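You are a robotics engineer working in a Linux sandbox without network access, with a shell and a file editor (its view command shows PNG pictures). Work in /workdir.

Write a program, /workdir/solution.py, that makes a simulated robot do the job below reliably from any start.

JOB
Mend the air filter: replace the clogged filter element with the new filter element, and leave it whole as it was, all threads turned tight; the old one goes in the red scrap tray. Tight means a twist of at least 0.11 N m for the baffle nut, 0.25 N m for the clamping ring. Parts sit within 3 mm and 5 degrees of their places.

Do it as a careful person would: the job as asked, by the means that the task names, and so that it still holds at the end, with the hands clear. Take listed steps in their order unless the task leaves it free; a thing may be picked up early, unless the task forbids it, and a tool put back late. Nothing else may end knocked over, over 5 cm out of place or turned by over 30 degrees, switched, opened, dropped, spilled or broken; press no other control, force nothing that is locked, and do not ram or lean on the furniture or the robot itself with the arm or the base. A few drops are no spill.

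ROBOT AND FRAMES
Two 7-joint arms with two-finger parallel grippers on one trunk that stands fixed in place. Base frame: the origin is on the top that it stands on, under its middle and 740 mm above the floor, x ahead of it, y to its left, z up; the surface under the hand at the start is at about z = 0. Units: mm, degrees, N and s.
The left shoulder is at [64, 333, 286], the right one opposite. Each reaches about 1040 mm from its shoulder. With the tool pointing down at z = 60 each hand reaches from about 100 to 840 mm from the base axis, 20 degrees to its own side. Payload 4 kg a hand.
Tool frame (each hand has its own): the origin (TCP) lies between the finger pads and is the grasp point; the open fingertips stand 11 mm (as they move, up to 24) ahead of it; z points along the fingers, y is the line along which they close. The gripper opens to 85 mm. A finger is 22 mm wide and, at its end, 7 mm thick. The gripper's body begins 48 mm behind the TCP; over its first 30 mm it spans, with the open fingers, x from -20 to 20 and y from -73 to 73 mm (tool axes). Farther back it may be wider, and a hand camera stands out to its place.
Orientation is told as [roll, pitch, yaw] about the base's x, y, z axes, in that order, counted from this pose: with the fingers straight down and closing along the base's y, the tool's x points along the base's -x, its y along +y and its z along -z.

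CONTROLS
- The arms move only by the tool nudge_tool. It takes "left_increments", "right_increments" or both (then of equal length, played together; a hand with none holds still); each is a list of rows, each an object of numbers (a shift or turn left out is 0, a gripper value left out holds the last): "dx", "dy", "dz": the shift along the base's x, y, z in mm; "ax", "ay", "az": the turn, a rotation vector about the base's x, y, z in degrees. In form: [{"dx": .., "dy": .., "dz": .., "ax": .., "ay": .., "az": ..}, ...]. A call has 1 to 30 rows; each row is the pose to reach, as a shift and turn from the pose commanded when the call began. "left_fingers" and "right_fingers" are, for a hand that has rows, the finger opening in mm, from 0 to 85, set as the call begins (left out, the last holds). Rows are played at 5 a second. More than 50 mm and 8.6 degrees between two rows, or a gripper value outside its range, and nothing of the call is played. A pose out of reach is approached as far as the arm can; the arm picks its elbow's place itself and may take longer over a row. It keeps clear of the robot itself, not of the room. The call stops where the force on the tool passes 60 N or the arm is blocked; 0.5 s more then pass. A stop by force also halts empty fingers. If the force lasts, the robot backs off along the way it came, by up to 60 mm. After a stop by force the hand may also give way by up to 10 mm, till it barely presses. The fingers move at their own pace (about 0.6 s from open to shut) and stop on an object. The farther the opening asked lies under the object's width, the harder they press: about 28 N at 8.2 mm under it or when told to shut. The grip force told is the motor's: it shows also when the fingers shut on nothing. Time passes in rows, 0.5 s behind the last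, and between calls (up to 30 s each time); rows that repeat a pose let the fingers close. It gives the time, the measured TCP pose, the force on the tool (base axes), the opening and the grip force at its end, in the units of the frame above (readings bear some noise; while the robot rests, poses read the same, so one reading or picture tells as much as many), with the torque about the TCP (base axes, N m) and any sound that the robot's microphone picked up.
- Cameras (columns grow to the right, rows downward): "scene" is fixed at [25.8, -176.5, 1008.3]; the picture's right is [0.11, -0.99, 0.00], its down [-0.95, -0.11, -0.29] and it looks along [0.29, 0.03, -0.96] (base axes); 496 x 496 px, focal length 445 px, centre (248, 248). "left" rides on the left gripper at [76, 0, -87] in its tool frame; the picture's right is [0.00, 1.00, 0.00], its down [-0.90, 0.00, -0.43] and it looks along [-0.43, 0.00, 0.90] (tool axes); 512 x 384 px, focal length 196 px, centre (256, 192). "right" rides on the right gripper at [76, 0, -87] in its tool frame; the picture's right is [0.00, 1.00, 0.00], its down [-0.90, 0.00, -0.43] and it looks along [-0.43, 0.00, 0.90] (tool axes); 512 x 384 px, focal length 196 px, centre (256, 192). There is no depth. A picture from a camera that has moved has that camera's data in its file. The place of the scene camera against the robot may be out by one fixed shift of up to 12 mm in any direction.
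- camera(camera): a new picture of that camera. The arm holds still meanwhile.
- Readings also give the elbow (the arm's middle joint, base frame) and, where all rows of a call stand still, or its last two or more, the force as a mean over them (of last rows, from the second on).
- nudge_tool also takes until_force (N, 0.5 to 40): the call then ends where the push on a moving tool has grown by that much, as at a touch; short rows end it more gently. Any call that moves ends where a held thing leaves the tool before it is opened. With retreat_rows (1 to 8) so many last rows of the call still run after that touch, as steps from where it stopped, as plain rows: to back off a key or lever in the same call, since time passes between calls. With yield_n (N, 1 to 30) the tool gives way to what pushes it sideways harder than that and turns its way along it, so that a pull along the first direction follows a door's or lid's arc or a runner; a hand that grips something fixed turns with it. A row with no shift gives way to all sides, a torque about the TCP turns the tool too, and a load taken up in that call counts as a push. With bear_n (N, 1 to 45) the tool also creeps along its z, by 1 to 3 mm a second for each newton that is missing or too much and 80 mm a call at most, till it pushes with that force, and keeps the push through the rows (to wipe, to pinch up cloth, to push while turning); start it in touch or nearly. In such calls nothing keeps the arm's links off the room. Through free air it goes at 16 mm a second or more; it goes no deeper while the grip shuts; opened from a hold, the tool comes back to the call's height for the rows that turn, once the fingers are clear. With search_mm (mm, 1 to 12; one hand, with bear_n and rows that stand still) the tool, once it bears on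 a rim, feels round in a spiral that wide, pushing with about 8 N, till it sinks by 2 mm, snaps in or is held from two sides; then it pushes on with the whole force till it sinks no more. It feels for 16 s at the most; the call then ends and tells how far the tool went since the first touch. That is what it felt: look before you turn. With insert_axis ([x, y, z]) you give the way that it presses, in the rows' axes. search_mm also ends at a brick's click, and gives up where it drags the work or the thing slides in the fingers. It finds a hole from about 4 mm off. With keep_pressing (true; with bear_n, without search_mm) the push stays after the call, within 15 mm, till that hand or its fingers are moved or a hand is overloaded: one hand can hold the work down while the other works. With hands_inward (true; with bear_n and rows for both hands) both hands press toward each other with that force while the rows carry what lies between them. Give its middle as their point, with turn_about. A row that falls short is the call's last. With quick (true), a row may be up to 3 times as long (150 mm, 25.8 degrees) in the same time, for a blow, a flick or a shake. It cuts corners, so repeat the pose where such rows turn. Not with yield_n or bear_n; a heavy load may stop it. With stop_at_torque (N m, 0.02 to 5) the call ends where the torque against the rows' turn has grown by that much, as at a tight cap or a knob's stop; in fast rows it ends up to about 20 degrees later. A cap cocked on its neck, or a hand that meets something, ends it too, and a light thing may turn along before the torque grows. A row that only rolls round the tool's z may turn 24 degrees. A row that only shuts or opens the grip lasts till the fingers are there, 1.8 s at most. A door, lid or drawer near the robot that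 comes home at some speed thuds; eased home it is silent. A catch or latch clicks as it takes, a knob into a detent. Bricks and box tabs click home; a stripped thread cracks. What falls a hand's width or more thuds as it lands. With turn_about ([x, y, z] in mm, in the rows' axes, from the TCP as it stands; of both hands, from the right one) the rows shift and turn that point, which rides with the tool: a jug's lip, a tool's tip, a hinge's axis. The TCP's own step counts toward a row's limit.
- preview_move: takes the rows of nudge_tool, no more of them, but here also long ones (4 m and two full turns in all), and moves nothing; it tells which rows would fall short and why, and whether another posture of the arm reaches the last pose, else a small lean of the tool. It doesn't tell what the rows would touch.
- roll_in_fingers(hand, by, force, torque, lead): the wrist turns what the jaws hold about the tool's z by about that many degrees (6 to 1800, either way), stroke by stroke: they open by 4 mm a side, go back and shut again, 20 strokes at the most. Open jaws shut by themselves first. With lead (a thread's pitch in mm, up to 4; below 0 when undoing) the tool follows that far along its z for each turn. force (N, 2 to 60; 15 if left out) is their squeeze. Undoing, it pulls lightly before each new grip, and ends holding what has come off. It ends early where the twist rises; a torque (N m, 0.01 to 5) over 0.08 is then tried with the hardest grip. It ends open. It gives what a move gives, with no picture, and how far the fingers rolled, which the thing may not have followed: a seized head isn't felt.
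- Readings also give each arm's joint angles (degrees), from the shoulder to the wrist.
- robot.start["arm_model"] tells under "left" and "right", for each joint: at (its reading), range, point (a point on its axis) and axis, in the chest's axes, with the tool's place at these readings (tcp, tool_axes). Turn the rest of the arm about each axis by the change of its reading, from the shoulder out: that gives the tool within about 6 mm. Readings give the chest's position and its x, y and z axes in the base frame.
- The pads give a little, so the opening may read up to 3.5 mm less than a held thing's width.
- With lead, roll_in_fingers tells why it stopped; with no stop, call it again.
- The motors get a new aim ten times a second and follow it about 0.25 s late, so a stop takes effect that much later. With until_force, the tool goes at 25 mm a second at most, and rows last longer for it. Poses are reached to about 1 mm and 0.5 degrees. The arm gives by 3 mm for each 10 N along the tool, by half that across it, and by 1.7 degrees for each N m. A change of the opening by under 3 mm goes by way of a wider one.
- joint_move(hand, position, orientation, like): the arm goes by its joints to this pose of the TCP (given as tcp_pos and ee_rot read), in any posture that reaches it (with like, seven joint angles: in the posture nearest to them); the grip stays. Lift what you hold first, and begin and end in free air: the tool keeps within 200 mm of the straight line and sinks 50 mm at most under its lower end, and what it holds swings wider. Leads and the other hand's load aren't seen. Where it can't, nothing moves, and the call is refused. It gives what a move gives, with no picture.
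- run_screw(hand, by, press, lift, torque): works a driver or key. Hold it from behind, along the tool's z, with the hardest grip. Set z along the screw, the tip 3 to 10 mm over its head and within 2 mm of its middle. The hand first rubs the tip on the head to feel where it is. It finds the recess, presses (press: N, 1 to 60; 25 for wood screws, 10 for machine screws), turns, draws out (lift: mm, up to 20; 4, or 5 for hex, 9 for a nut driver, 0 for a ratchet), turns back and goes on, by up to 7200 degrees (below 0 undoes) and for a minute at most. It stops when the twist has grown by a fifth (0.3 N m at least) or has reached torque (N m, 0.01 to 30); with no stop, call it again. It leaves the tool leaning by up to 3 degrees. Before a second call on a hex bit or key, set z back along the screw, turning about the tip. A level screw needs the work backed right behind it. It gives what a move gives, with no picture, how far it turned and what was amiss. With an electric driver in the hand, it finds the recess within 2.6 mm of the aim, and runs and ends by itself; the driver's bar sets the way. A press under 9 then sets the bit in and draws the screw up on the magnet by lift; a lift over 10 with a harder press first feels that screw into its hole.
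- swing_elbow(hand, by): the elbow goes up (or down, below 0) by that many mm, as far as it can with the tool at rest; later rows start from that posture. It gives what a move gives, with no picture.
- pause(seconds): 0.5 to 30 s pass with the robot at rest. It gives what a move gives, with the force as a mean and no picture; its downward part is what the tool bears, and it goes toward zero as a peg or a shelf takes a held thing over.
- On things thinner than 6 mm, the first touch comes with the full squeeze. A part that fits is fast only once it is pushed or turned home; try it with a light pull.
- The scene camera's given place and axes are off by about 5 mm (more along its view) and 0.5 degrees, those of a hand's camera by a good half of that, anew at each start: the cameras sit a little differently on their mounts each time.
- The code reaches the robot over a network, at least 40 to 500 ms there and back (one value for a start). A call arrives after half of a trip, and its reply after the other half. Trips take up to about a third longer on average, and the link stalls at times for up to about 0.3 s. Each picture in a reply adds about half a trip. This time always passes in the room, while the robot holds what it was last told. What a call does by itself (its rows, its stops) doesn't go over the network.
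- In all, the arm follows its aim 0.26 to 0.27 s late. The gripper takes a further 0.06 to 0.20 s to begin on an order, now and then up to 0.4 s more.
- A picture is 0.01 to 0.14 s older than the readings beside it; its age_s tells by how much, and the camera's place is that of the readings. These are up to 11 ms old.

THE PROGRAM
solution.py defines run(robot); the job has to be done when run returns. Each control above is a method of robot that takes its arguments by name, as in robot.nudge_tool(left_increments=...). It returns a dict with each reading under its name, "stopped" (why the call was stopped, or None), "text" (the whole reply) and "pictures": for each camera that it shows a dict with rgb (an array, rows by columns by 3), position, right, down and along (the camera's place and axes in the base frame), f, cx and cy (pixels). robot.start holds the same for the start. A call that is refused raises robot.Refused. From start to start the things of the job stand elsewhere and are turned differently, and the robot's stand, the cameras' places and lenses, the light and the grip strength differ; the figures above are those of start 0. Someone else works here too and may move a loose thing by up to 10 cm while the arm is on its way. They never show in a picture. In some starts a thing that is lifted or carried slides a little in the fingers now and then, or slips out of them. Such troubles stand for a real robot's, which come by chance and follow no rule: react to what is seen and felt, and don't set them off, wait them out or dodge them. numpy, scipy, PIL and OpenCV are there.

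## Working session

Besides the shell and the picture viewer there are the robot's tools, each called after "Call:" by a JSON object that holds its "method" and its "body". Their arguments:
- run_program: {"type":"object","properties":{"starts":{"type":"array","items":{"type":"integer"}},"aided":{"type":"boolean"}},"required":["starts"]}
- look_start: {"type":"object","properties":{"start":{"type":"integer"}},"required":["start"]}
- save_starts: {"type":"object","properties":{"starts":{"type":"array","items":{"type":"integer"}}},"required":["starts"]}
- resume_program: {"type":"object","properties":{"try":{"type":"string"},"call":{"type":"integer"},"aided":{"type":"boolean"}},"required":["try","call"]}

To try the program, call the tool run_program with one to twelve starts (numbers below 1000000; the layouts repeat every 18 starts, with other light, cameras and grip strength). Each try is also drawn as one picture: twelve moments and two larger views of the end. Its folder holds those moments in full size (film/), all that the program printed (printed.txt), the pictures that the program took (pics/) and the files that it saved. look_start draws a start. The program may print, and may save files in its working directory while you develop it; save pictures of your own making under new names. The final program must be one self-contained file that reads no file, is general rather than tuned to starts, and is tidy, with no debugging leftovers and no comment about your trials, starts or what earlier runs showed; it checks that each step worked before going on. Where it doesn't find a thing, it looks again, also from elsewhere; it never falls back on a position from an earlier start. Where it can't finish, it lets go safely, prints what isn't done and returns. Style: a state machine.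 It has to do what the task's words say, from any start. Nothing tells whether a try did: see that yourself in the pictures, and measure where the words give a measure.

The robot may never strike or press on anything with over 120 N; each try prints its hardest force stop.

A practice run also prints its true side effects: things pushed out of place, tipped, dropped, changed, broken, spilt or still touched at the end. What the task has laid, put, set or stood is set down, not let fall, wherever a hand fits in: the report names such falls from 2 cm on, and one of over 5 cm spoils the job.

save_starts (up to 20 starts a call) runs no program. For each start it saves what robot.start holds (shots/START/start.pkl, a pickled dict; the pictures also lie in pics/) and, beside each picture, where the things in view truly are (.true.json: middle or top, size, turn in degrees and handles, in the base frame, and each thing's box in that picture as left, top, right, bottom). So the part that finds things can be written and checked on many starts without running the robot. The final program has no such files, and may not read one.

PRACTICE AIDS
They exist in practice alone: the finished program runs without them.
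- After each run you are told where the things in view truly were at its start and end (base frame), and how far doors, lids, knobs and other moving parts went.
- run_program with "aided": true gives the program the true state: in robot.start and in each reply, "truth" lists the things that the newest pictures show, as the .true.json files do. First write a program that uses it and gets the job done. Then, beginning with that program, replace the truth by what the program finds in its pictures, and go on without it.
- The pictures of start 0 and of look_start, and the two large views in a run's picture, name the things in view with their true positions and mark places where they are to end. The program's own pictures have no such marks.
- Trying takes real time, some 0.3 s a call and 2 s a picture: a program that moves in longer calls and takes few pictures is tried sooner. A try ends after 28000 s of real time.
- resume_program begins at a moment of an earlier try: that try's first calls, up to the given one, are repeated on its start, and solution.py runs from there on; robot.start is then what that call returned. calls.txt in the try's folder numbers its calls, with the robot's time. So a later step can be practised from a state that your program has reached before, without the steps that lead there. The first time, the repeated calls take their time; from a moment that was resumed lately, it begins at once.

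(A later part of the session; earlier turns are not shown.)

Call:
{"method": "run_program", "body": {"starts": [72,73,75,77,79,80,82,83,86,87], "aided": true}}

```text
start 72: the program ran to its end; ended at 904 s after 444 calls; force stops 0; side effects: none; picture: runs/038_start72/film.png
truly, at the start (base frame, mm): new filter element middle [288.0, -291.0, 16.0], turned 36.0 degrees; filter bowl middle [200.0, -250.0, 111.0], turned -90.0 degrees; bowl guard middle [200.0, -250.0, 97.0], turned -90.0 degrees; baffle nut middle [200.0, -250.0, 106.0], turned -90.0 degrees; clamping ring middle [200.0, -250.0, 68.0], turned -90.0 degrees; clogged filter element middle [200.0, -250.0, 80.0], turned -90.0 degrees; red scrap tray top [260.0, -385.0, 4.0], turned -90.0 degrees; leaflet middle [509.0, -246.0, 133.0], turned -93.0 degrees; piping chart middle [544.0, 200.0, 133.0], turned -90.0 degrees; scrap tray middle [260.0, -385.0, 13.0], turned -90.0 degrees; black tube plug middle [241.0, -44.0, 7.0], turned -90.0 degrees
truly, at the end (base frame, mm): filter bowl middle [200.0, -249.0, 111.0], turned 71.0 degrees; bowl guard middle [200.0, -250.0, 97.0], turned 69.0 degrees; baffle nut middle [200.0, -250.0, 106.0], turned -116.0 degrees; clamping ring middle [200.0, -250.0, 68.0], turned 75.0 degrees; clogged filter element middle [261.0, -385.0, 20.0], turned 2.0 degrees; red scrap tray top [260.0, -385.0, 4.0], turned -90.0 degrees; blue tube plug middle [189.0, -53.0, 7.0], turned -90.0 degrees; black tube plug middle [241.0, -44.0, 7.0], turned -90.0 degrees; black tube plug middle [137.0, -41.0, 7.0], turned -90.0 degrees; scrap tray middle [260.0, -385.0, 13.0], turned -90.0 degrees; leaflet middle [509.0, -246.0, 133.0], turned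 -93.0 degrees
remove_stack: the bowl with its guard and ring slipped out of the fingers
Turned with 0.22 N m; 0.11 N m is tight.
Turned with 0.52 N m; 0.25 N m is tight.
The filter is mended.

start 73: the program ran to its end; ended at 987 s after 505 calls; force stops 0; side effects: none; picture: runs/038_start73/film.png
truly, at the start (base frame, mm): new filter element middle [299.0, -264.0, 16.0], turned 162.0 degrees; filter bowl middle [200.0, -250.0, 111.0], turned -90.0 degrees; bowl guard middle [200.0, -250.0, 97.0], turned -90.0 degrees; baffle nut middle [200.0, -250.0, 106.0], turned -90.0 degrees; clamping ring middle [200.0, -250.0, 68.0], turned -90.0 degrees; red scrap tray top [260.0, -385.0, 4.0], turned -90.0 degrees; leaflet middle [518.0, -241.0, 133.0], turned -90.0 degrees; scrap tray middle [260.0, -385.0, 13.0], turned -90.0 degrees
truly, at the end (base frame, mm): filter bowl middle [200.0, -250.0, 111.0], turned -131.0 degrees; bowl guard middle [200.0, -250.0, 97.0], turned -131.0 degrees; baffle nut middle [200.0, -250.0, 106.0], turned -45.0 degrees; clamping ring middle [200.0, -250.0, 68.0], turned -110.0 degrees; clogged filter element middle [260.0, -388.0, 20.0], turned -119.0 degrees; red scrap tray top [260.0, -385.0, 4.0], turned -90.0 degrees; blue tube plug middle [189.0, -53.0, 7.0], turned -90.0 degrees; black tube plug middle [241.0, -44.0, 7.0], turned -90.0 degrees; black tube plug middle [137.0, -41.0, 7.0], turned -90.0 degrees; blue tube plug middle [85.0, -51.0, 7.0], turned -90.0 degrees; scrap tray middle [260.0, -385.0, 13.0], turned -90.0 degrees; leaflet middle [518.0, -241.0, 133.0], turned -90.0 degrees
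remove_nut: the baffle nut slipped out of the fingers
Turned with 0.21 N m; 0.11 N m is tight.
fit_stack: the bowl with its guard and ring slipped out of the fingers
recover: stopped in row 3 (left hand): the held thing left the tool; the commanded pose is now the measured one
Turned with 0.56 N m; 0.25 N m is tight.
The filter is mended.

start 75: the program ran to its end; ended at 878 s after 405 calls; force stops 0; side effects: none; picture: runs/038_start75/film.png
truly, at the start (base frame, mm): new filter element middle [172.0, -130.0, 16.0], turned -137.0 degrees; filter bowl middle [200.0, -250.0, 111.0], turned -90.0 degrees; bowl guard middle [200.0, -250.0, 97.0], turned -90.0 degrees; baffle nut middle [200.0, -250.0, 106.0], turned -90.0 degrees; clamping ring middle [200.0, -250.0, 68.0], turned -90.0 degrees; red scrap tray top [260.0, -385.0, 4.0], turned -90.0 degrees; leaflet middle [516.0, -252.0, 133.0], turned -91.0 degrees; piping chart middle [544.0, 200.0, 133.0], turned -90.0 degrees; scrap tray middle [260.0, -385.0, 13.0], turned -90.0 degrees; black tube plug middle [241.0, -44.0, 7.0], turned -90.0 degrees
truly, at the end (base frame, mm): filter bowl middle [200.0, -250.0, 111.0], turned -91.0 degrees; bowl guard middle [199.0, -250.0, 97.0], turned -91.0 degrees; baffle nut middle [200.0, -250.0, 106.0], turned 79.0 degrees; clamping ring middle [200.0, -250.0, 68.0], turned -79.0 degrees; clogged filter element middle [261.0, -385.0, 20.0], turned -118.0 degrees; red scrap tray top [260.0, -385.0, 4.0], turned -90.0 degrees; blue tube plug middle [189.0, -53.0, 7.0], turned -90.0 degrees; black tube plug middle [241.0, -44.0, 7.0], turned -90.0 degrees; black tube plug middle [137.0, -41.0, 7.0], turned -90.0 degrees; blue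 tube plug middle [85.0, -51.0, 7.0], turned -90.0 degrees; scrap tray middle [260.0, -385.0, 13.0], turned -90.0 degrees; leaflet middle [516.0, -252.0, 133.0], turned -91.0 degrees
remove_nut: the baffle nut slipped out of the fingers
Turned with 0.22 N m; 0.11 N m is tight.
Turned with 0.53 N m; 0.25 N m is tight.
The filter is mended.

start 77: the program ran to its end; ended at 840 s after 432 calls; force stops 0; side effects: none; picture: runs/038_start77/film.png
truly, at the start (base frame, mm): new filter element middle [346.0, -195.0, 16.0], turned -116.0 degrees; filter bowl middle [200.0, -250.0, 111.0], turned -90.0 degrees; bowl guard middle [200.0, -250.0, 97.0], turned -90.0 degrees; baffle nut middle [200.0, -250.0, 106.0], turned -90.0 degrees; clamping ring middle [200.0, -250.0, 68.0], turned -90.0 degrees; red scrap tray top [260.0, -385.0, 4.0], turned -90.0 degrees; scrap tray middle [260.0, -385.0, 13.0], turned -90.0 degrees; leaflet middle [537.0, -258.0, 133.0], turned -90.0 degrees
truly, at the end (base frame, mm): filter bowl middle [200.0, -249.0, 111.0], turned -22.0 degrees; bowl guard middle [200.0, -250.0, 97.0], turned -22.0 degrees; baffle nut middle [200.0, -250.0, 106.0], turned 100.0 degrees; clamping ring middle [200.0, -250.0, 68.0], turned -12.0 degrees; clogged filter element middle [260.0, -384.0, 20.0], turned 17.0 degrees; red scrap tray top [260.0, -385.0, 4.0], turned -90.0 degrees; blue tube plug middle [189.0, -53.0, 7.0], turned -90.0 degrees; black tube plug middle [241.0, -44.0, 7.0], turned -90.0 degrees; black tube plug middle [137.0, -41.0, 7.0], turned -90.0 degrees; blue tube plug middle [85.0, -51.0, 7.0], turned -90.0 degrees; scrap tray middle [260.0, -385.0, 13.0], turned -90.0 degrees; leaflet middle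 [537.0, -258.0, 133.0], turned -90.0 degrees
remove_stack: the bowl with its guard and ring slipped out of the fingers
Turned with 0.21 N m; 0.11 N m is tight.
Turned with 0.57 N m; 0.25 N m is tight.
The filter is mended.

start 79: the program ran to its end; ended at 1037 s after 521 calls; force stops 0; side effects: none; picture: runs/038_start79/film.png
truly, at the start (base frame, mm): new filter element middle [299.0, -283.0, 16.0], turned 77.0 degrees; filter bowl middle [200.0, -300.0, 111.0], turned -90.0 degrees; bowl guard middle [200.0, -300.0, 97.0], turned -90.0 degrees; baffle nut middle [200.0, -300.0, 106.0], turned -90.0 degrees; clamping ring middle [200.0, -300.0, 68.0], turned -90.0 degrees; red scrap tray top [260.0, -435.0, 4.0], turned -90.0 degrees; leaflet middle [527.0, -299.0, 133.0], turned -89.0 degrees; scrap tray middle [260.0, -435.0, 13.0], turned -90.0 degrees; piping chart middle [544.0, 150.0, 133.0], turned -90.0 degrees
truly, at the end (base frame, mm): filter bowl middle [199.0, -300.0, 111.0], turned -45.0 degrees; bowl guard middle [199.0, -300.0, 97.0], turned -45.0 degrees; baffle nut middle [200.0, -300.0, 106.0], turned 122.0 degrees; clamping ring middle [200.0, -300.0, 68.0], turned -39.0 degrees; clogged filter element middle [257.0, -435.0, 20.0], turned -44.0 degrees; red scrap tray top [260.0, -436.0, 4.0], turned -90.0 degrees; blue tube plug middle [189.0, -103.0, 7.0], turned -90.0 degrees; black tube plug middle [241.0, -94.0, 7.0], turned -90.0 degrees; black tube plug middle [137.0, -91.0, 7.0], turned -90.0 degrees; blue tube plug middle [85.0, -101.0, 7.0], turned -90.0 degrees; scrap tray middle [260.0, -436.0, 13.0], turned -90.0 degrees; leaflet middle [527.0, -299.0, 133.0], turned -89.0 degrees
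start_nut: the baffle nut slipped out of the fingers
Turned with 0.22 N m; 0.11 N m is tight.
Turned with 0.50 N m; 0.25 N m is tight.
The filter is mended.

start 80: the program ran to its end; ended at 1095 s after 465 calls; force stops 0; side effects: none; picture: runs/038_start80/film.png
truly, at the start (base frame, mm): new filter element middle [239.0, -307.0, 16.0], turned 140.0 degrees; filter bowl middle [200.0, -200.0, 111.0], turned -90.0 degrees; bowl guard middle [200.0, -200.0, 97.0], turned -90.0 degrees; baffle nut middle [200.0, -200.0, 106.0], turned -90.0 degrees; clamping ring middle [200.0, -200.0, 68.0], turned -90.0 degrees; red scrap tray top [309.0, -193.0, 4.0], turned -27.0 degrees; leaflet middle [515.0, -194.0, 133.0], turned -91.0 degrees; scrap tray middle [309.0, -193.0, 13.0], turned -27.0 degrees; black tube plug middle [241.0, 6.0, 7.0], turned -90.0 degrees; blue tube plug middle [189.0, -3.0, 7.0], turned -90.0 degrees
truly, at the end (base frame, mm): filter bowl middle [200.0, -200.0, 111.0], turned -45.0 degrees; bowl guard middle [200.0, -200.0, 97.0], turned -45.0 degrees; baffle nut middle [200.0, -200.0, 106.0], turned 77.0 degrees; clamping ring middle [200.0, -200.0, 68.0], turned -44.0 degrees; clogged filter element middle [310.0, -194.0, 20.0], turned -79.0 degrees; red scrap tray top [309.0, -193.0, 4.0], turned -27.0 degrees; scrap tray middle [309.0, -193.0, 13.0], turned -27.0 degrees; blue tube plug middle [189.0, -3.0, 7.0], turned -90.0 degrees; black tube plug middle [241.0, 6.0, 7.0], turned -90.0 degrees; black tube plug middle [137.0, 9.0, 7.0], turned -90.0 degrees; blue tube plug middle [85.0, -1.0, 7.0], turned -90.0 degrees; leaflet middle [515.0, -194.0, 133.0], turned -91.0 degrees
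remove_nut: the baffle nut slipped out of the fingers
Turned with 0.20 N m; 0.11 N m is tight.
Turned with 0.53 N m; 0.25 N m is tight.
The filter is mended.

start 82: the program ran to its end; ended at 823 s after 427 calls; force stops 0; side effects: none; picture: runs/038_start82/film.png
truly, at the start (base frame, mm): new filter element middle [74.0, -202.0, 16.0], turned -51.0 degrees; filter bowl middle [200.0, -200.0, 111.0], turned -90.0 degrees; bowl guard middle [200.0, -200.0, 97.0], turned -90.0 degrees; baffle nut middle [200.0, -200.0, 106.0], turned -90.0 degrees; clamping ring middle [200.0, -200.0, 68.0], turned -90.0 degrees; clogged filter element middle [200.0, -200.0, 80.0], turned -90.0 degrees; red scrap tray top [260.0, -335.0, 4.0], turned -90.0 degrees; leaflet middle [529.0, -195.0, 133.0], turned -90.0 degrees; scrap tray middle [260.0, -335.0, 13.0], turned -90.0 degrees; piping chart middle [544.0, 250.0, 133.0], turned -90.0 degrees; black tube plug middle [241.0, 6.0, 7.0], turned -90.0 degrees
truly, at the end (base frame, mm): filter bowl middle [200.0, -201.0, 111.0], turned -94.0 degrees; bowl guard middle [200.0, -201.0, 97.0], turned -93.0 degrees; baffle nut middle [200.0, -200.0, 106.0], turned -28.0 degrees; clamping ring middle [200.0, -200.0, 68.0], turned -64.0 degrees; clogged filter element middle [259.0, -335.0, 20.0], turned 2.0 degrees; red scrap tray top [260.0, -335.0, 4.0], turned -90.0 degrees; blue tube plug middle [189.0, -3.0, 7.0], turned -90.0 degrees; black tube plug middle [137.0, 9.0, 7.0], turned -90.0 degrees; black tube plug middle [241.0, 6.0, 7.0], turned -90.0 degrees; blue tube plug middle [85.0, -1.0, 7.0], turned -90.0 degrees; scrap tray middle [260.0, -335.0, 13.0], turned -90.0 degrees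; leaflet middle [529.0, -195.0, 133.0], turned -90.0 degrees
undo_ring: it found no way there; nothing moved
Turned with 0.20 N m; 0.11 N m is tight.
fit_stack: the bowl with its guard and ring slipped out of the fingers
Turned with 0.56 N m; 0.25 N m is tight.
The filter is mended.

start 83: the program ran to its end; ended at 654 s after 355 calls; force stops 0; side effects: none; picture: runs/038_start83/film.png
truly, at the start (base frame, mm): new filter element middle [244.0, -170.0, 16.0], turned 180.0 degrees; filter bowl middle [200.0, -300.0, 111.0], turned -90.0 degrees; bowl guard middle [200.0, -300.0, 97.0], turned -90.0 degrees; baffle nut middle [200.0, -300.0, 106.0], turned -90.0 degrees; clamping ring middle [200.0, -300.0, 68.0], turned -90.0 degrees; red scrap tray top [260.0, -435.0, 4.0], turned -90.0 degrees; leaflet middle [514.0, -306.0, 133.0], turned -90.0 degrees; scrap tray middle [260.0, -435.0, 13.0], turned -90.0 degrees; piping chart middle [544.0, 150.0, 133.0], turned -90.0 degrees
truly, at the end (base frame, mm): new filter element middle [244.0, -170.0, 16.0], turned 180.0 degrees; filter bowl middle [330.0, -300.0, 51.0], turned -109.0 degrees; bowl guard middle [330.0, -299.0, 37.0], turned -110.0 degrees; baffle nut middle [286.0, 44.0, 10.0], turned -25.0 degrees; clamping ring middle [329.0, -300.0, 10.0], turned -93.0 degrees; clogged filter element middle [200.0, -300.0, 80.0], turned -90.0 degrees; red scrap tray top [260.0, -435.0, 4.0], turned -90.0 degrees; blue tube plug middle [189.0, -103.0, 7.0], turned -90.0 degrees; black tube plug middle [241.0, -94.0, 7.0], turned -90.0 degrees; blue tube plug middle [85.0, -101.0, 7.0], turned -90.0 degrees; scrap tray middle [260.0, -435.0, 13.0], turned -90.0 degrees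; leaflet middle [514.0, -306.0, 133.0], turned -90.0 degrees
remove_nut: the baffle nut slipped out of the fingers
retrieve: the fingers did not close on the baffle nut
retrieve: the fingers did not close on the baffle nut
retrieve: the fingers did not close on the baffle nut
retrieve: the fingers did not close on the baffle nut
retrieve: the fingers did not close on the baffle nut
Not done: the clogged element is not in the scrap tray; the new element is not in the filter; the baffle nut has not been tightened on it; the clamping ring has not been tightened again.

start 86: the program ran to its end; ended at 679 s after 375 calls; force stops 0; side effects: none; picture: runs/038_start86/film.png
truly, at the start (base frame, mm): new filter element middle [302.0, -162.0, 16.0], turned -140.0 degrees; filter bowl middle [200.0, -300.0, 111.0], turned -90.0 degrees; bowl guard middle [200.0, -300.0, 97.0], turned -90.0 degrees; baffle nut middle [200.0, -300.0, 106.0], turned -90.0 degrees; clamping ring middle [200.0, -300.0, 68.0], turned -90.0 degrees; red scrap tray top [314.0, -280.0, 4.0], turned 0.0 degrees; leaflet middle [523.0, -310.0, 133.0], turned -90.0 degrees; piping chart middle [544.0, 150.0, 133.0], turned -90.0 degrees
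truly, at the end (base frame, mm): new filter element middle [199.0, -300.0, 80.0], turned -33.0 degrees; filter bowl middle [260.0, -137.0, 24.0], turned -15.0 degrees; bowl guard middle [257.0, -144.0, 27.0], turned -15.0 degrees; baffle nut middle [200.0, -300.0, 106.0], turned 68.0 degrees; clamping ring middle [254.0, -152.0, 31.0], turned -18.0 degrees; clogged filter element middle [314.0, -280.0, 20.0], turned -110.0 degrees; red scrap tray top [314.0, -280.0, 4.0], turned 0.0 degrees; scrap tray middle [314.0, -280.0, 13.0], turned 0.0 degrees; blue tube plug middle [189.0, -103.0, 7.0], turned -90.0 degrees; black tube plug middle [241.0, -94.0, 7.0], turned -90.0 degrees; black tube plug middle [137.0, -91.0, 7.0], turned -90.0 degrees; blue tube plug middle [85.0, -101.0, 7.0], turned -90.0 degrees; leaflet middle [523.0, -310.0, 133.0], turned -90.0 degrees
Turned with 0.20 N m; 0.11 N m is tight.
fit_stack: the bowl with its guard and ring slipped out of the fingers
stand_up: the hand cannot get at the bowl with its guard and ring
move_awkward: the hand cannot get at the bowl with its guard and ring
move_awkward: the hand cannot get at the bowl with its guard and ring
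move_awkward: the hand cannot get at the bowl with its guard and ring
move_awkward: the hand cannot get at the bowl with its guard and ring
move_awkward: the hand cannot get at the bowl with its guard and ring
Not done: the clamping ring has not been tightened again.

start 87: the program ran to its end; ended at 964 s after 409 calls; force stops 0; side effects: none; picture: runs/038_start87/film.png
truly, at the start (base frame, mm): new filter element middle [39.0, -232.0, 16.0], turned 24.0 degrees; filter bowl middle [200.0, -250.0, 111.0], turned -90.0 degrees; bowl guard middle [200.0, -250.0, 97.0], turned -90.0 degrees; baffle nut middle [200.0, -250.0, 106.0], turned -90.0 degrees; clamping ring middle [200.0, -250.0, 68.0], turned -90.0 degrees; red scrap tray top [260.0, -385.0, 4.0], turned -90.0 degrees; scrap tray middle [260.0, -385.0, 13.0], turned -90.0 degrees; leaflet middle [521.0, -245.0, 133.0], turned -92.0 degrees; piping chart middle [544.0, 200.0, 133.0], turned -90.0 degrees
truly, at the end (base frame, mm): filter bowl middle [200.0, -250.0, 111.0], turned -89.0 degrees; bowl guard middle [200.0, -250.0, 97.0], turned -90.0 degrees; baffle nut middle [200.0, -250.0, 106.0], turned -86.0 degrees; clamping ring middle [200.0, -250.0, 68.0], turned -67.0 degrees; clogged filter element middle [260.0, -387.0, 20.0], turned 18.0 degrees; red scrap tray top [260.0, -385.0, 4.0], turned -90.0 degrees; blue tube plug middle [189.0, -53.0, 7.0], turned -90.0 degrees; black tube plug middle [241.0, -44.0, 7.0], turned -90.0 degrees; black tube plug middle [137.0, -41.0, 7.0], turned -90.0 degrees; blue tube plug middle [85.0, -51.0, 7.0], turned -90.0 degrees; scrap tray middle [260.0, -385.0, 13.0], turned -90.0 degrees; leaflet middle [521.0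, -245.0, 133.0], turned -92.0 degrees
remove_stack: the bowl with its guard and ring slipped out of the fingers
Turned with 0.20 N m; 0.11 N m is tight.
Turned with 0.64 N m; 0.25 N m is tight.
The filter is mended.
```

```bash
cd /workdir; cat dev/build.sh; dev/build.sh final; wc solution.py; sed -n 1,420p solution.py
```

```text
#!/bin/bash
cd /workdir
if [ "$1" = final ]; then cat src/*.py > solution.py; else cat src/*.py ${1:-} dev/foot.py > solution.py; fi
python3 -c "import ast;ast.parse(open('/workdir/solution.py').read())" && wc -l solution.py
1588 solution.py
 1588  8393 77035 solution.py
"""Replaces the element of an air filter.

The left arm undoes the clamping ring, sets bowl, guard and ring aside together,
undoes the baffle nut, lays the clogged element in the scrap tray, and builds the
filter up again round the new element. Units: mm, degrees, N and N m.
"""
import math
from contextlib import suppress
from dataclasses import dataclass, replace
from itertools import islice, product

import cv2
import numpy as np
from scipy import ndimage
from scipy.optimize import least_squares
from scipy.spatial.transform import Rotation

UP = np.array([0.0, 0.0, 1.0])


class Trouble(Exception):
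    """A step did not work."""


class NoWay(Trouble):
    """The arm cannot get to any of the poses offered."""


# ---------------------------------------------------------------- geometry

def heading(angle):
    return np.array([math.cos(math.radians(angle)), math.sin(math.radians(angle)), 0.0])


def bearing(vector):
    return math.degrees(math.atan2(vector[1], vector[0]))


def wrap(angle):
    return (angle + 180.0) % 360.0 - 180.0


def flat(point):
    return np.array([point[0], point[1], 0.0])


def apart(first, second):
    return math.hypot(first[0] - second[0], first[1] - second[1])


def turned(vector):
    return Rotation.from_rotvec(vector, degrees=True).as_matrix()


def drum(radius, low, high):
    """Points on both rims of an upright cylinder."""
    angles = np.linspace(0.0, 2.0 * np.pi, 36, endpoint=False)
    return np.array([[radius * math.cos(a), radius * math.sin(a), z] for z in (low, high) for a in angles])


def block(half_x, half_y, low, high):
    return np.array([[sx * half_x, sy * half_y, z] for z in (low, high) for sx in (-1, 1) for sy in (-1, 1)], float)


def placed(bodies, position, yaw=0.0):
    rotation = turned(UP * yaw)
    return [body @ rotation.T + position for body in bodies]


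# ---------------------------------------------------------------- the parts

@dataclass(frozen=True, eq=False)
class Shape:
    """How a thing looks in one way of resting: convex bodies about the point under its middle."""
    bodies: list
    material: str
    patches: tuple          # flat patches to search for, each with its material
    period: float = 0.0     # the turn after which it looks the same; 0 if it is round
    holes: tuple = ()
    fill: float = 0.75      # how much of it shows the material
    badge: str = ""         # a material that its last body has to show
    pad: float = 0.0        # how far from its foot the middle of the pads takes it
    width: float = 0.0      # what the fingers read on it there
    spare: float = 3.0      # and how much more they may read
    lean: float = 0.0       # of its axis from upright, toward its own x
    foot: tuple = (0.0, 0.0, 0.0)

    def yaws(self):
        return np.arange(0.0, min(self.period, 180.0), 15.0) if self.period else [0.0]

    def radius(self):
        return float(np.linalg.norm(np.vstack(self.bodies)[:, :2], axis=1).max())

    def tipped(self, lean, period, spare=9.0):
        """The same thing fallen over."""
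        rotation, points = turned([0.0, lean, 0.0]), np.vstack(self.bodies)
        middle = rotation @ UP * points[:, 2].max() / 2.0
        foot = -np.array([middle[0], 0.0, (points @ rotation.T)[:, 2].min()])
        bodies = [body @ rotation.T + foot for body in self.bodies]
        patch = np.vstack(bodies) * [1.0, 1.0, 0.0] + UP * (foot + middle)[2]
        return replace(self, bodies=bodies, patches=((patch, self.material),), period=period,
                       holes=() if period else self.holes, spare=spare, lean=lean, foot=tuple(foot))


STACK_BODIES = [drum(30.0, 0.0, 19.0), drum(22.5, 19.0, 64.0), np.r_[drum(20.0, 64.0, 74.0), drum(13.0, 74.0, 86.0)],
                drum(4.7, 87.0, 100.0)]
HEAD_BODIES = [block(40.0, 60.0, 0.0, 9.0), block(31.0, 31.0, 6.0, 56.0), block(11.0, 41.0, 20.0, 44.0),
               drum(26.0, 56.0, 70.0), drum(3.0, 70.0, 110.0)]
STACK_SEAT, ELEMENT_SEAT, NUT_SEAT = 60.0, 64.0, 96.0

TRAY_WALLS = [block(2.0, 45.0, 0.0, 25.0) + [side * 53.0, 0.0, 0.0] for side in (-1, 1)] + \
             [block(55.0, 2.0, 0.0, 25.0) + [0.0, side * 43.0, 0.0] for side in (-1, 1)]
TRAY_FLOOR, PLATE_TOP = 4.0, 6.0

PLATE_FACE = block(40.0, 60.0, PLATE_TOP, PLATE_TOP)
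PLATE = Shape([PLATE_FACE], "grey", ((PLATE_FACE, "grey"),), 180.0)
TRAY = Shape([block(54.0, 44.0, 0.0, 25.0)], "red", ((block(55.0, 45.0, 18.0, 18.0), "red"),), 180.0)
STACK = Shape(STACK_BODIES, "foreign", ((drum(5.5, 94.0, 94.0), "bronze"),), pad=75.0, width=39.8)
NIPPLE = Shape(STACK_BODIES[3:], "bronze", STACK.patches)
NUT = Shape([drum(15.5, 0.0, 4.0), drum(11.4, 4.0, 20.0)], "grey", ((drum(14.5, 8.0, 8.0), "grey"),),
            holes=(drum(3.2, 20.0, 20.0),), pad=18.5, width=22.6)
NEW_ELEMENT = Shape([drum(13.0, 0.0, 32.0)], "bronze",
                    ((drum(13.0, 32.0, 32.0), "bronze"), (drum(14.0, 16.0, 16.0), "brown")),
                    holes=(drum(8.0, 32.0, 32.0),), fill=0.35, pad=23.0, width=25.6)
OLD_ELEMENT = Shape([drum(13.0, 0.0, 32.0)], "sooty", ((drum(14.0, 16.0, 16.0), "sooty"),), pad=23.0, width=25.6)


def lying_stack(slid, lean):
    """The bowl on its side, with the ring slid along it. It is then taken by its drain nipple."""
    bodies = [drum(20.5, 0.0, 12.0), drum(22.5, 12.0, 64.0), drum(30.0, slid, slid + 19.0)] + STACK_BODIES[2:]
    return replace(STACK, bodies=bodies, material="plain", badge="bronze", pad=101.0, width=9.4).tipped(lean, 360.0)


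FALLEN = {STACK: (lying_stack(10.0, 99.0), lying_stack(27.0, 103.0)),
          NUT: (replace(NUT, width=30.5).tipped(180.0, 0.0), NUT.tipped(104.0, 360.0)),
          NEW_ELEMENT: (NEW_ELEMENT.tipped(90.0, 180.0, 1.8),),
          OLD_ELEMENT: (OLD_ELEMENT.tipped(90.0, 180.0, 1.8),)}


@dataclass
class Sighting:
    shape: Shape
    at: np.ndarray
    yaw: float = 0.0
    score: float = 0.0

    def bodies(self):
        return placed(self.shape.bodies, self.at, self.yaw)

    def axis(self):
        return turned(UP * self.yaw) @ turned([0.0, self.shape.lean, 0.0]) @ UP

    def foot(self):
        return self.at + turned(UP * self.yaw) @ self.shape.foot

    def endwise(self, yaw):
        """Whether it lies so that a hand with this turn closes on its two ends."""
        return bool(self.shape.period) and abs(heading(yaw) @ self.axis()) < 0.5


@dataclass(eq=False)
class Part:
    """A part that gets handled. Its place is "filter", "bench", "tray", "hand", "astray" or "gone"."""
    name: str
    shape: Shape
    seat: float         # height of its foot when it is on the filter
    opening: float      # how far the fingers open to pass over it
    lift: float         # how far it has to rise from its seat to be off the filter
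    place: str = "filter"
    seen: Sighting = None

    def shapes(self):
        """The ways in which it may be resting."""
        return (self.shape,) + FALLEN[self.shape] if self.place == "astray" else (self.seen.shape,)

    def height(self):
        return float(np.vstack(self.shape.bodies)[:, 2].max())


# ---------------------------------------------------------------- pictures

def ramp(values, low, high):
    return np.clip((values - low) / (high - low), 0.0, 1.0).astype(np.float32)


class View:
    """A picture, its camera's place, and how much each pixel looks like each material."""

    def __init__(self, picture, opening=None, mount=np.zeros(6)):
        self.rgb = picture["rgb"].astype(np.float32)
        self.focal = picture["f"]
        self.centre = np.array([picture["cx"], picture["cy"]]) - 0.5
        self.told = (np.array(picture["position"], float),
                     np.array([picture["right"], picture["down"], picture["along"]], float).T)
        self.remount(mount)
        self.clear = self._unhidden(opening)
        self._tell_materials()

    def remount(self, mount):
        """Corrects the camera's place by a shift and a turn in its own axes."""
        origin, axes = self.told
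        self.origin = origin + axes @ mount[:3]
        self.axes = axes @ turned(mount[3:])

    def _unhidden(self, opening):
        rows, columns = np.indices(self.rgb.shape[:2])
        if opening is None:
            return np.ones(rows.shape, np.float32)
        aside = np.abs(columns - self.centre[0]) / self.focal
        below = (rows - self.centre[1]) / self.focal
        over_fingers = below < 0.07 + 0.6 * np.maximum(0.0, aside - 0.46)
        between_fingers = (aside < opening / 272.0 - 0.03) & (below < 0.55)
        return (over_fingers | between_fingers).astype(np.float32)

    def _tell_materials(self):
        """Colours are judged against the bench's wood, which takes out the camera's cast."""
        logs = np.log(cv2.GaussianBlur(self.rgb, (0, 0), 0.7) + 6.0)
        warm, yellow, light = logs[..., 0] - logs[..., 1], logs[..., 1] - logs[..., 2], logs.mean(axis=2)
        woody = ((light > 4.0) & (warm + yellow > 0.39) & (np.abs(warm - 0.22) < 0.14)
                 & (np.abs(yellow - 0.34) < 0.14))
        if woody.sum() < 200:
            warm, yellow, light = warm - 0.2, yellow - 0.32, light - 4.9
        else:
            counts, warms, yellows = np.histogram2d(warm[woody], yellow[woody], 28, ((0.08, 0.36), (0.2, 0.48)))
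            i, j = np.unravel_index(cv2.GaussianBlur(counts, (0, 0), 2.0).argmax(), counts.shape)
            woody &= np.hypot(warm - warms[i], yellow - yellows[j]) < 0.08
            warm, yellow, light = (channel - np.median(channel[woody]) for channel in (warm, yellow, light))
        pale = -0.55 * warm - 0.83 * yellow
        streak = cv2.morphologyEx(light, cv2.MORPH_BLACKHAT, np.ones((9, 9), np.uint8))
        self.shares = {"red": ramp(np.minimum(warm, warm - yellow + 0.1), 0.14, 0.34),
                       "bronze": ramp(np.minimum(yellow, yellow - warm + 0.14), 0.08, 0.2),
                       "grey": ramp(pale, 0.09, 0.21),
                       "dark": ramp(-light, 0.95, 1.35)}
        self.shares["foreign"] = np.max(list(self.shares.values()), axis=0)
        self.shares["bare"] = ((self.shares["foreign"] < 0.4) & (streak < 0.32)).astype(np.float32)
        self.shares["depth"] = -light / 0.8
        self.shares["brown"] = np.maximum(self.shares["bronze"], ramp(-light, 0.6, 1.0) * (1.0 - self.shares["red"]))
        self.shares["plain"] = self.shares["foreign"] * (1.0 - self.shares["red"])
        self.shares["blue"] = ramp(pale, 0.38, 0.52)
        self.shares["sooty"] = ramp(-light - np.maximum(warm, 0.0), 0.55, 0.95)

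    def material(self, name):
        return self.shares[name] * self.clear

    def project(self, points):
        local = (np.asarray(points) - self.origin) @ self.axes
        return self.centre + self.focal * local[..., :2] / np.maximum(local[..., 2:], 1.0)

    def at_height(self, pixel, height):
        ray = self.axes @ np.append((np.asarray(pixel) - self.centre) / self.focal, 1.0)
        return self.origin + ray * (height - self.origin[2]) / min(ray[2], -1e-3)

    @staticmethod
    def sample(image, pixels):
        """The image's values at these pixels, 0 outside it."""
        where = np.moveaxis(pixels[..., ::-1], -1, 0)
        return ndimage.map_coordinates(image, where, order=1, mode="constant")

    def mask(self, bodies, grow=0):
        image = np.zeros(self.rgb.shape[:2], np.uint8)
        for body in bodies:
            hull = cv2.convexHull(np.clip(self.project(body), -4000, 4000).astype(np.float32))
            cv2.fillConvexPoly(image, np.round(hull * 16).astype(np.int32), 1, shift=4)
        if grow:
            image = cv2.dilate(image, cv2.getStructuringElement(cv2.MORPH_ELLIPSE, (2 * grow + 1,) * 2))
        return image > 0

    def outline(self, bodies, hidden_by=()):
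        """Points on the visible outline of these bodies, with its outward normals in the picture."""
        shapes = [self.project(body).astype(np.float32) for body in list(bodies) + list(hidden_by)]
        hulls = [cv2.convexHull(shape, returnPoints=False).ravel() for shape in shapes]
        points, normals = [], []
        for index, body in enumerate(bodies):
            shape, hull = shapes[index], hulls[index]
            others = [(shapes[k][hulls[k]], 0.0 if k < len(bodies) else -3.0)
                      for k in range(len(shapes)) if k != index]
            for start, end in zip(hull, np.roll(hull, -1)):
                side = shape[end] - shape[start]
                length = float(np.hypot(*side))
                if not 1e-3 < length < 2000.0:
                    continue
                count = max(1, round(length / 2.0))
                for share in (np.arange(count) + 0.5) / count:
                    pixel = tuple(float(v) for v in shape[start] + share * side)
                    if all(cv2.pointPolygonTest(other, pixel, True) < margin for other, margin in others):
                        points.append(body[start] + share * (body[end] - body[start]))
                        normals.append([side[1] / length, -side[0] / length])
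        return np.reshape(points, (-1, 3)), np.reshape(normals, (-1, 2))

    def edges(self, points, normals, material, reach):
        """Where the material ends along each normal: pixels, and which of them were found."""
        pixels = self.project(points)
        steps = np.arange(-reach - 2.5, reach + 2.6, 0.5)
        lines = pixels[:, None] + steps[:, None] * normals[:, None]
        drop = ndimage.correlate1d(self.sample(material, lines), [0.2] * 5 + [0.0] + [-0.2] * 5, mode="nearest")
        best = (drop - 0.02 * np.abs(steps))[:, 5:-5].argmax(axis=1) + 5
        found = drop[np.arange(len(best)), best] > 0.4
        across = np.linspace(-2.5, 2.5, 11)
        lines = pixels[:, None] + (steps[best][:, None] + across)[..., None] * normals[:, None]
        colours = np.stack([self.sample(self.rgb[..., k], lines) for k in range(3)], axis=-1)
        inner, outer = colours[:, :2].mean(axis=1), colours[:, -2:].mean(axis=1)
        contrast = inner - outer
        share = np.einsum("nkc,nc->nk", colours - outer[:, None], contrast)
        share /= np.maximum((contrast ** 2).sum(axis=1), 1.0)[:, None]
        offsets = steps[best] + np.clip(5.5 * (np.clip(share, -0.2, 1.2).mean(axis=1) - 0.5), -1.5, 1.5)
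        found &= self.sample(self.clear, lines).min(axis=1) > 0.99
        return pixels + offsets[:, None] * normals, found


# ---------------------------------------------------------------- finding things

def likely_places(view, shape, patch, material, centre, span, hidden_by, count):
    """Places and turns at which a patch of the shape stands out from its surroundings."""
    size = float(np.linalg.norm(patch[:, :2], axis=1).max())
    cell = 3.0 if size > 40.0 else 1.5
    ticks = np.arange(-span - size, span + size + cell, cell)
    grid = np.stack(np.broadcast_arrays(ticks[:, None], ticks, patch[0, 2]), axis=-1) + centre
    seen = view.sample(view.material(material) * ~view.mask(hidden_by), view.project(grid))
    half = int((size + 10.0) / cell) + 1
    scores = []
    for yaw in shape.yaws():
        corners = (patch @ turned(UP * yaw).T)[:, 1::-1] / cell + half
        inside = np.zeros((2 * half + 1,) * 2, np.uint8)
        cv2.fillConvexPoly(inside, cv2.convexHull(np.round(corners).astype(np.int32)), 1)
        gap = ndimage.distance_transform_edt(1 - inside) * cell
        around = (gap > 2.0) & (gap < 10.0)
        kernel = inside / inside.sum() - around / around.sum()
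        scores.append(cv2.filter2D(seen, -1, kernel.astype(np.float32), borderType=cv2.BORDER_CONSTANT))
    best = np.max(scores, axis=0)
    peaks = np.argwhere((best == ndimage.maximum_filter(best, half)) & (best > 0.25))
    peaks = sorted(peaks.tolist(), key=lambda peak: -best[tuple(peak)])[:count]
    turns = np.argmax(scores, axis=0)
    return [Sighting(shape, flat(grid[i, j]) + UP * centre[2], shape.yaws()[turns[i, j]]) for i, j in peaks]


def trace(view, thing, covers, reach):
    """The thing's visible outline and hole: model points, normals, pixels of the edges, and which were found."""
    parts = []
    for bodies, material in ((thing.shape.bodies, thing.shape.material), (thing.shape.holes, "depth")):
        points, normals = view.outline(placed(bodies, thing.at, thing.yaw), covers)
        visible = view.sample(view.clear, view.project(points) + 3.0 * normals) > 0.99
        points, normals = points[visible], normals[visible]
        parts.append((points, normals, *view.edges(points, normals, view.material(material), reach)))
    return [np.concatenate(arrays) for arrays in zip(*parts)]


def fit(view, guess, hidden_by=(), reaches=(7, 4, 2, 2)):
    """Moves a guess on its level until its outline lies on the picture's edges, and scores it."""
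    thing, shape = replace(guess, score=0.0), guess.shape
    for reach in reaches:
        covers = hidden_by(thing.at, thing.yaw) if callable(hidden_by) else hidden_by
        points, normals, pixels, found = trace(view, thing, covers, reach)
        if found.sum() < 10 or np.linalg.eigvalsh(normals[found].T @ normals[found])[0] < 2.5:
            return thing
        offsets = points[found] - thing.at

        def misses(change):
            moved = offsets @ turned(UP * change[2]).T + thing.at + flat(change)
            gaps = ((view.project(moved) - pixels[found]) * normals[found]).sum(axis=1)
            return np.r_[gaps, change[2] * (0.01 if shape.period else 10.0)]

        solved = least_squares(misses, np.zeros(3), loss="cauchy" if reach < 3 else "soft_l1", f_scale=0.7)
        thing = Sighting(shape, thing.at + flat(solved.x), thing.yaw + (solved.x[2] if shape.period else 0.0))
    whole = view.mask(thing.bodies())
    inside = whole & ~view.mask(covers) & (view.clear > 0)
    if inside.sum() > 0.25 * whole.sum():
        on_edge = np.exp(-0.5 * (solved.fun[:-1] / 1.3) ** 2).sum() / len(found)
        thing.score = float(on_edge * min(1.0, view.material(shape.material)[inside].mean() / shape.fill))
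    if shape.badge:
        thing.score *= float(view.material(shape.badge)[view.mask(thing.bodies()[-1:], grow=1)].max(initial=0.0))
    return thing


def search(view, shapes, centre, span, hidden_by=(), count=5):
    """Sightings of any of these shapes within span of centre, on its level, the best first."""
    plain = () if callable(hidden_by) else hidden_by
    fits = [fit(view, replace(guess, yaw=guess.yaw + extra), hidden_by)
            for shape in shapes for patch in shape.patches
            for guess in likely_places(view, shape, *patch, centre, span, plain, count)
            for extra in np.arange(0.0, shape.period or 1.0, 90.0)]
    return sorted((found for found in fits if apart(found.at, centre) <= 1.42 * span), key=lambda found: -found.score)


def tower(at, yaw):
    """What stands on the filter's plate when the filter is whole."""
    return placed(HEAD_BODIES[1:], at, yaw) + placed(STACK_BODIES, at + UP * STACK_SEAT)


def find_filter(views, centre, span):
    """The plate that bears the filter's blue head, or None. One with a brass nipple over it goes first."""
    found = []
    for view in views:
        for plate in search(view, [PLATE], centre, span, tower, count=8):
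            head = view.mask(placed(HEAD_BODIES[1:2], plate.at, plate.yaw))
            nipple = view.mask(placed(NIPPLE.bodies, plate.at + UP * STACK_SEAT), grow=3)
            if plate.score > 0.7 and view.material("blue")[head].mean() > 0.13:
                found.append((plate.score + 0.2 * view.material("bronze")[nipple].max(initial=0.0), plate))
    return max(found, key=lambda entry: entry[0])[1] if found else None


def calibrate(views, plate):
    """Fits the filter's place and the error of the hand camera's mount to views from several sides."""
    state = np.r_[plate.at[:2], plate.yaw, np.zeros(9)]
    for reach in (8, 5, 3, 2, 2):
        at, traces = flat(state), []
        for view in views:
            view.remount(state[3:9])
            for kind, bodies, covers, material in (
                    (0, placed(PLATE.bodies, at, state[2]), tower(at, state[2]), "grey"),
                    (1, placed(NIPPLE.bodies, at + UP * STACK_SEAT), (), "bronze")):
                points, normals = view.outline(bodies, covers)
                pixels, found = view.edges(points, normals, view.material(material), reach)
                own = (points[found] - at) @ turned(UP * state[2])
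                traces.append((view, kind, own, normals[found], pixels[found]))

        def misses(values):
            gaps = []
            for view, kind, own, normals, pixels in traces:
                view.remount(values[3:9])
                moved = own @ turned(UP * values[2]).T + flat(values) + UP * kind * values[11]
```

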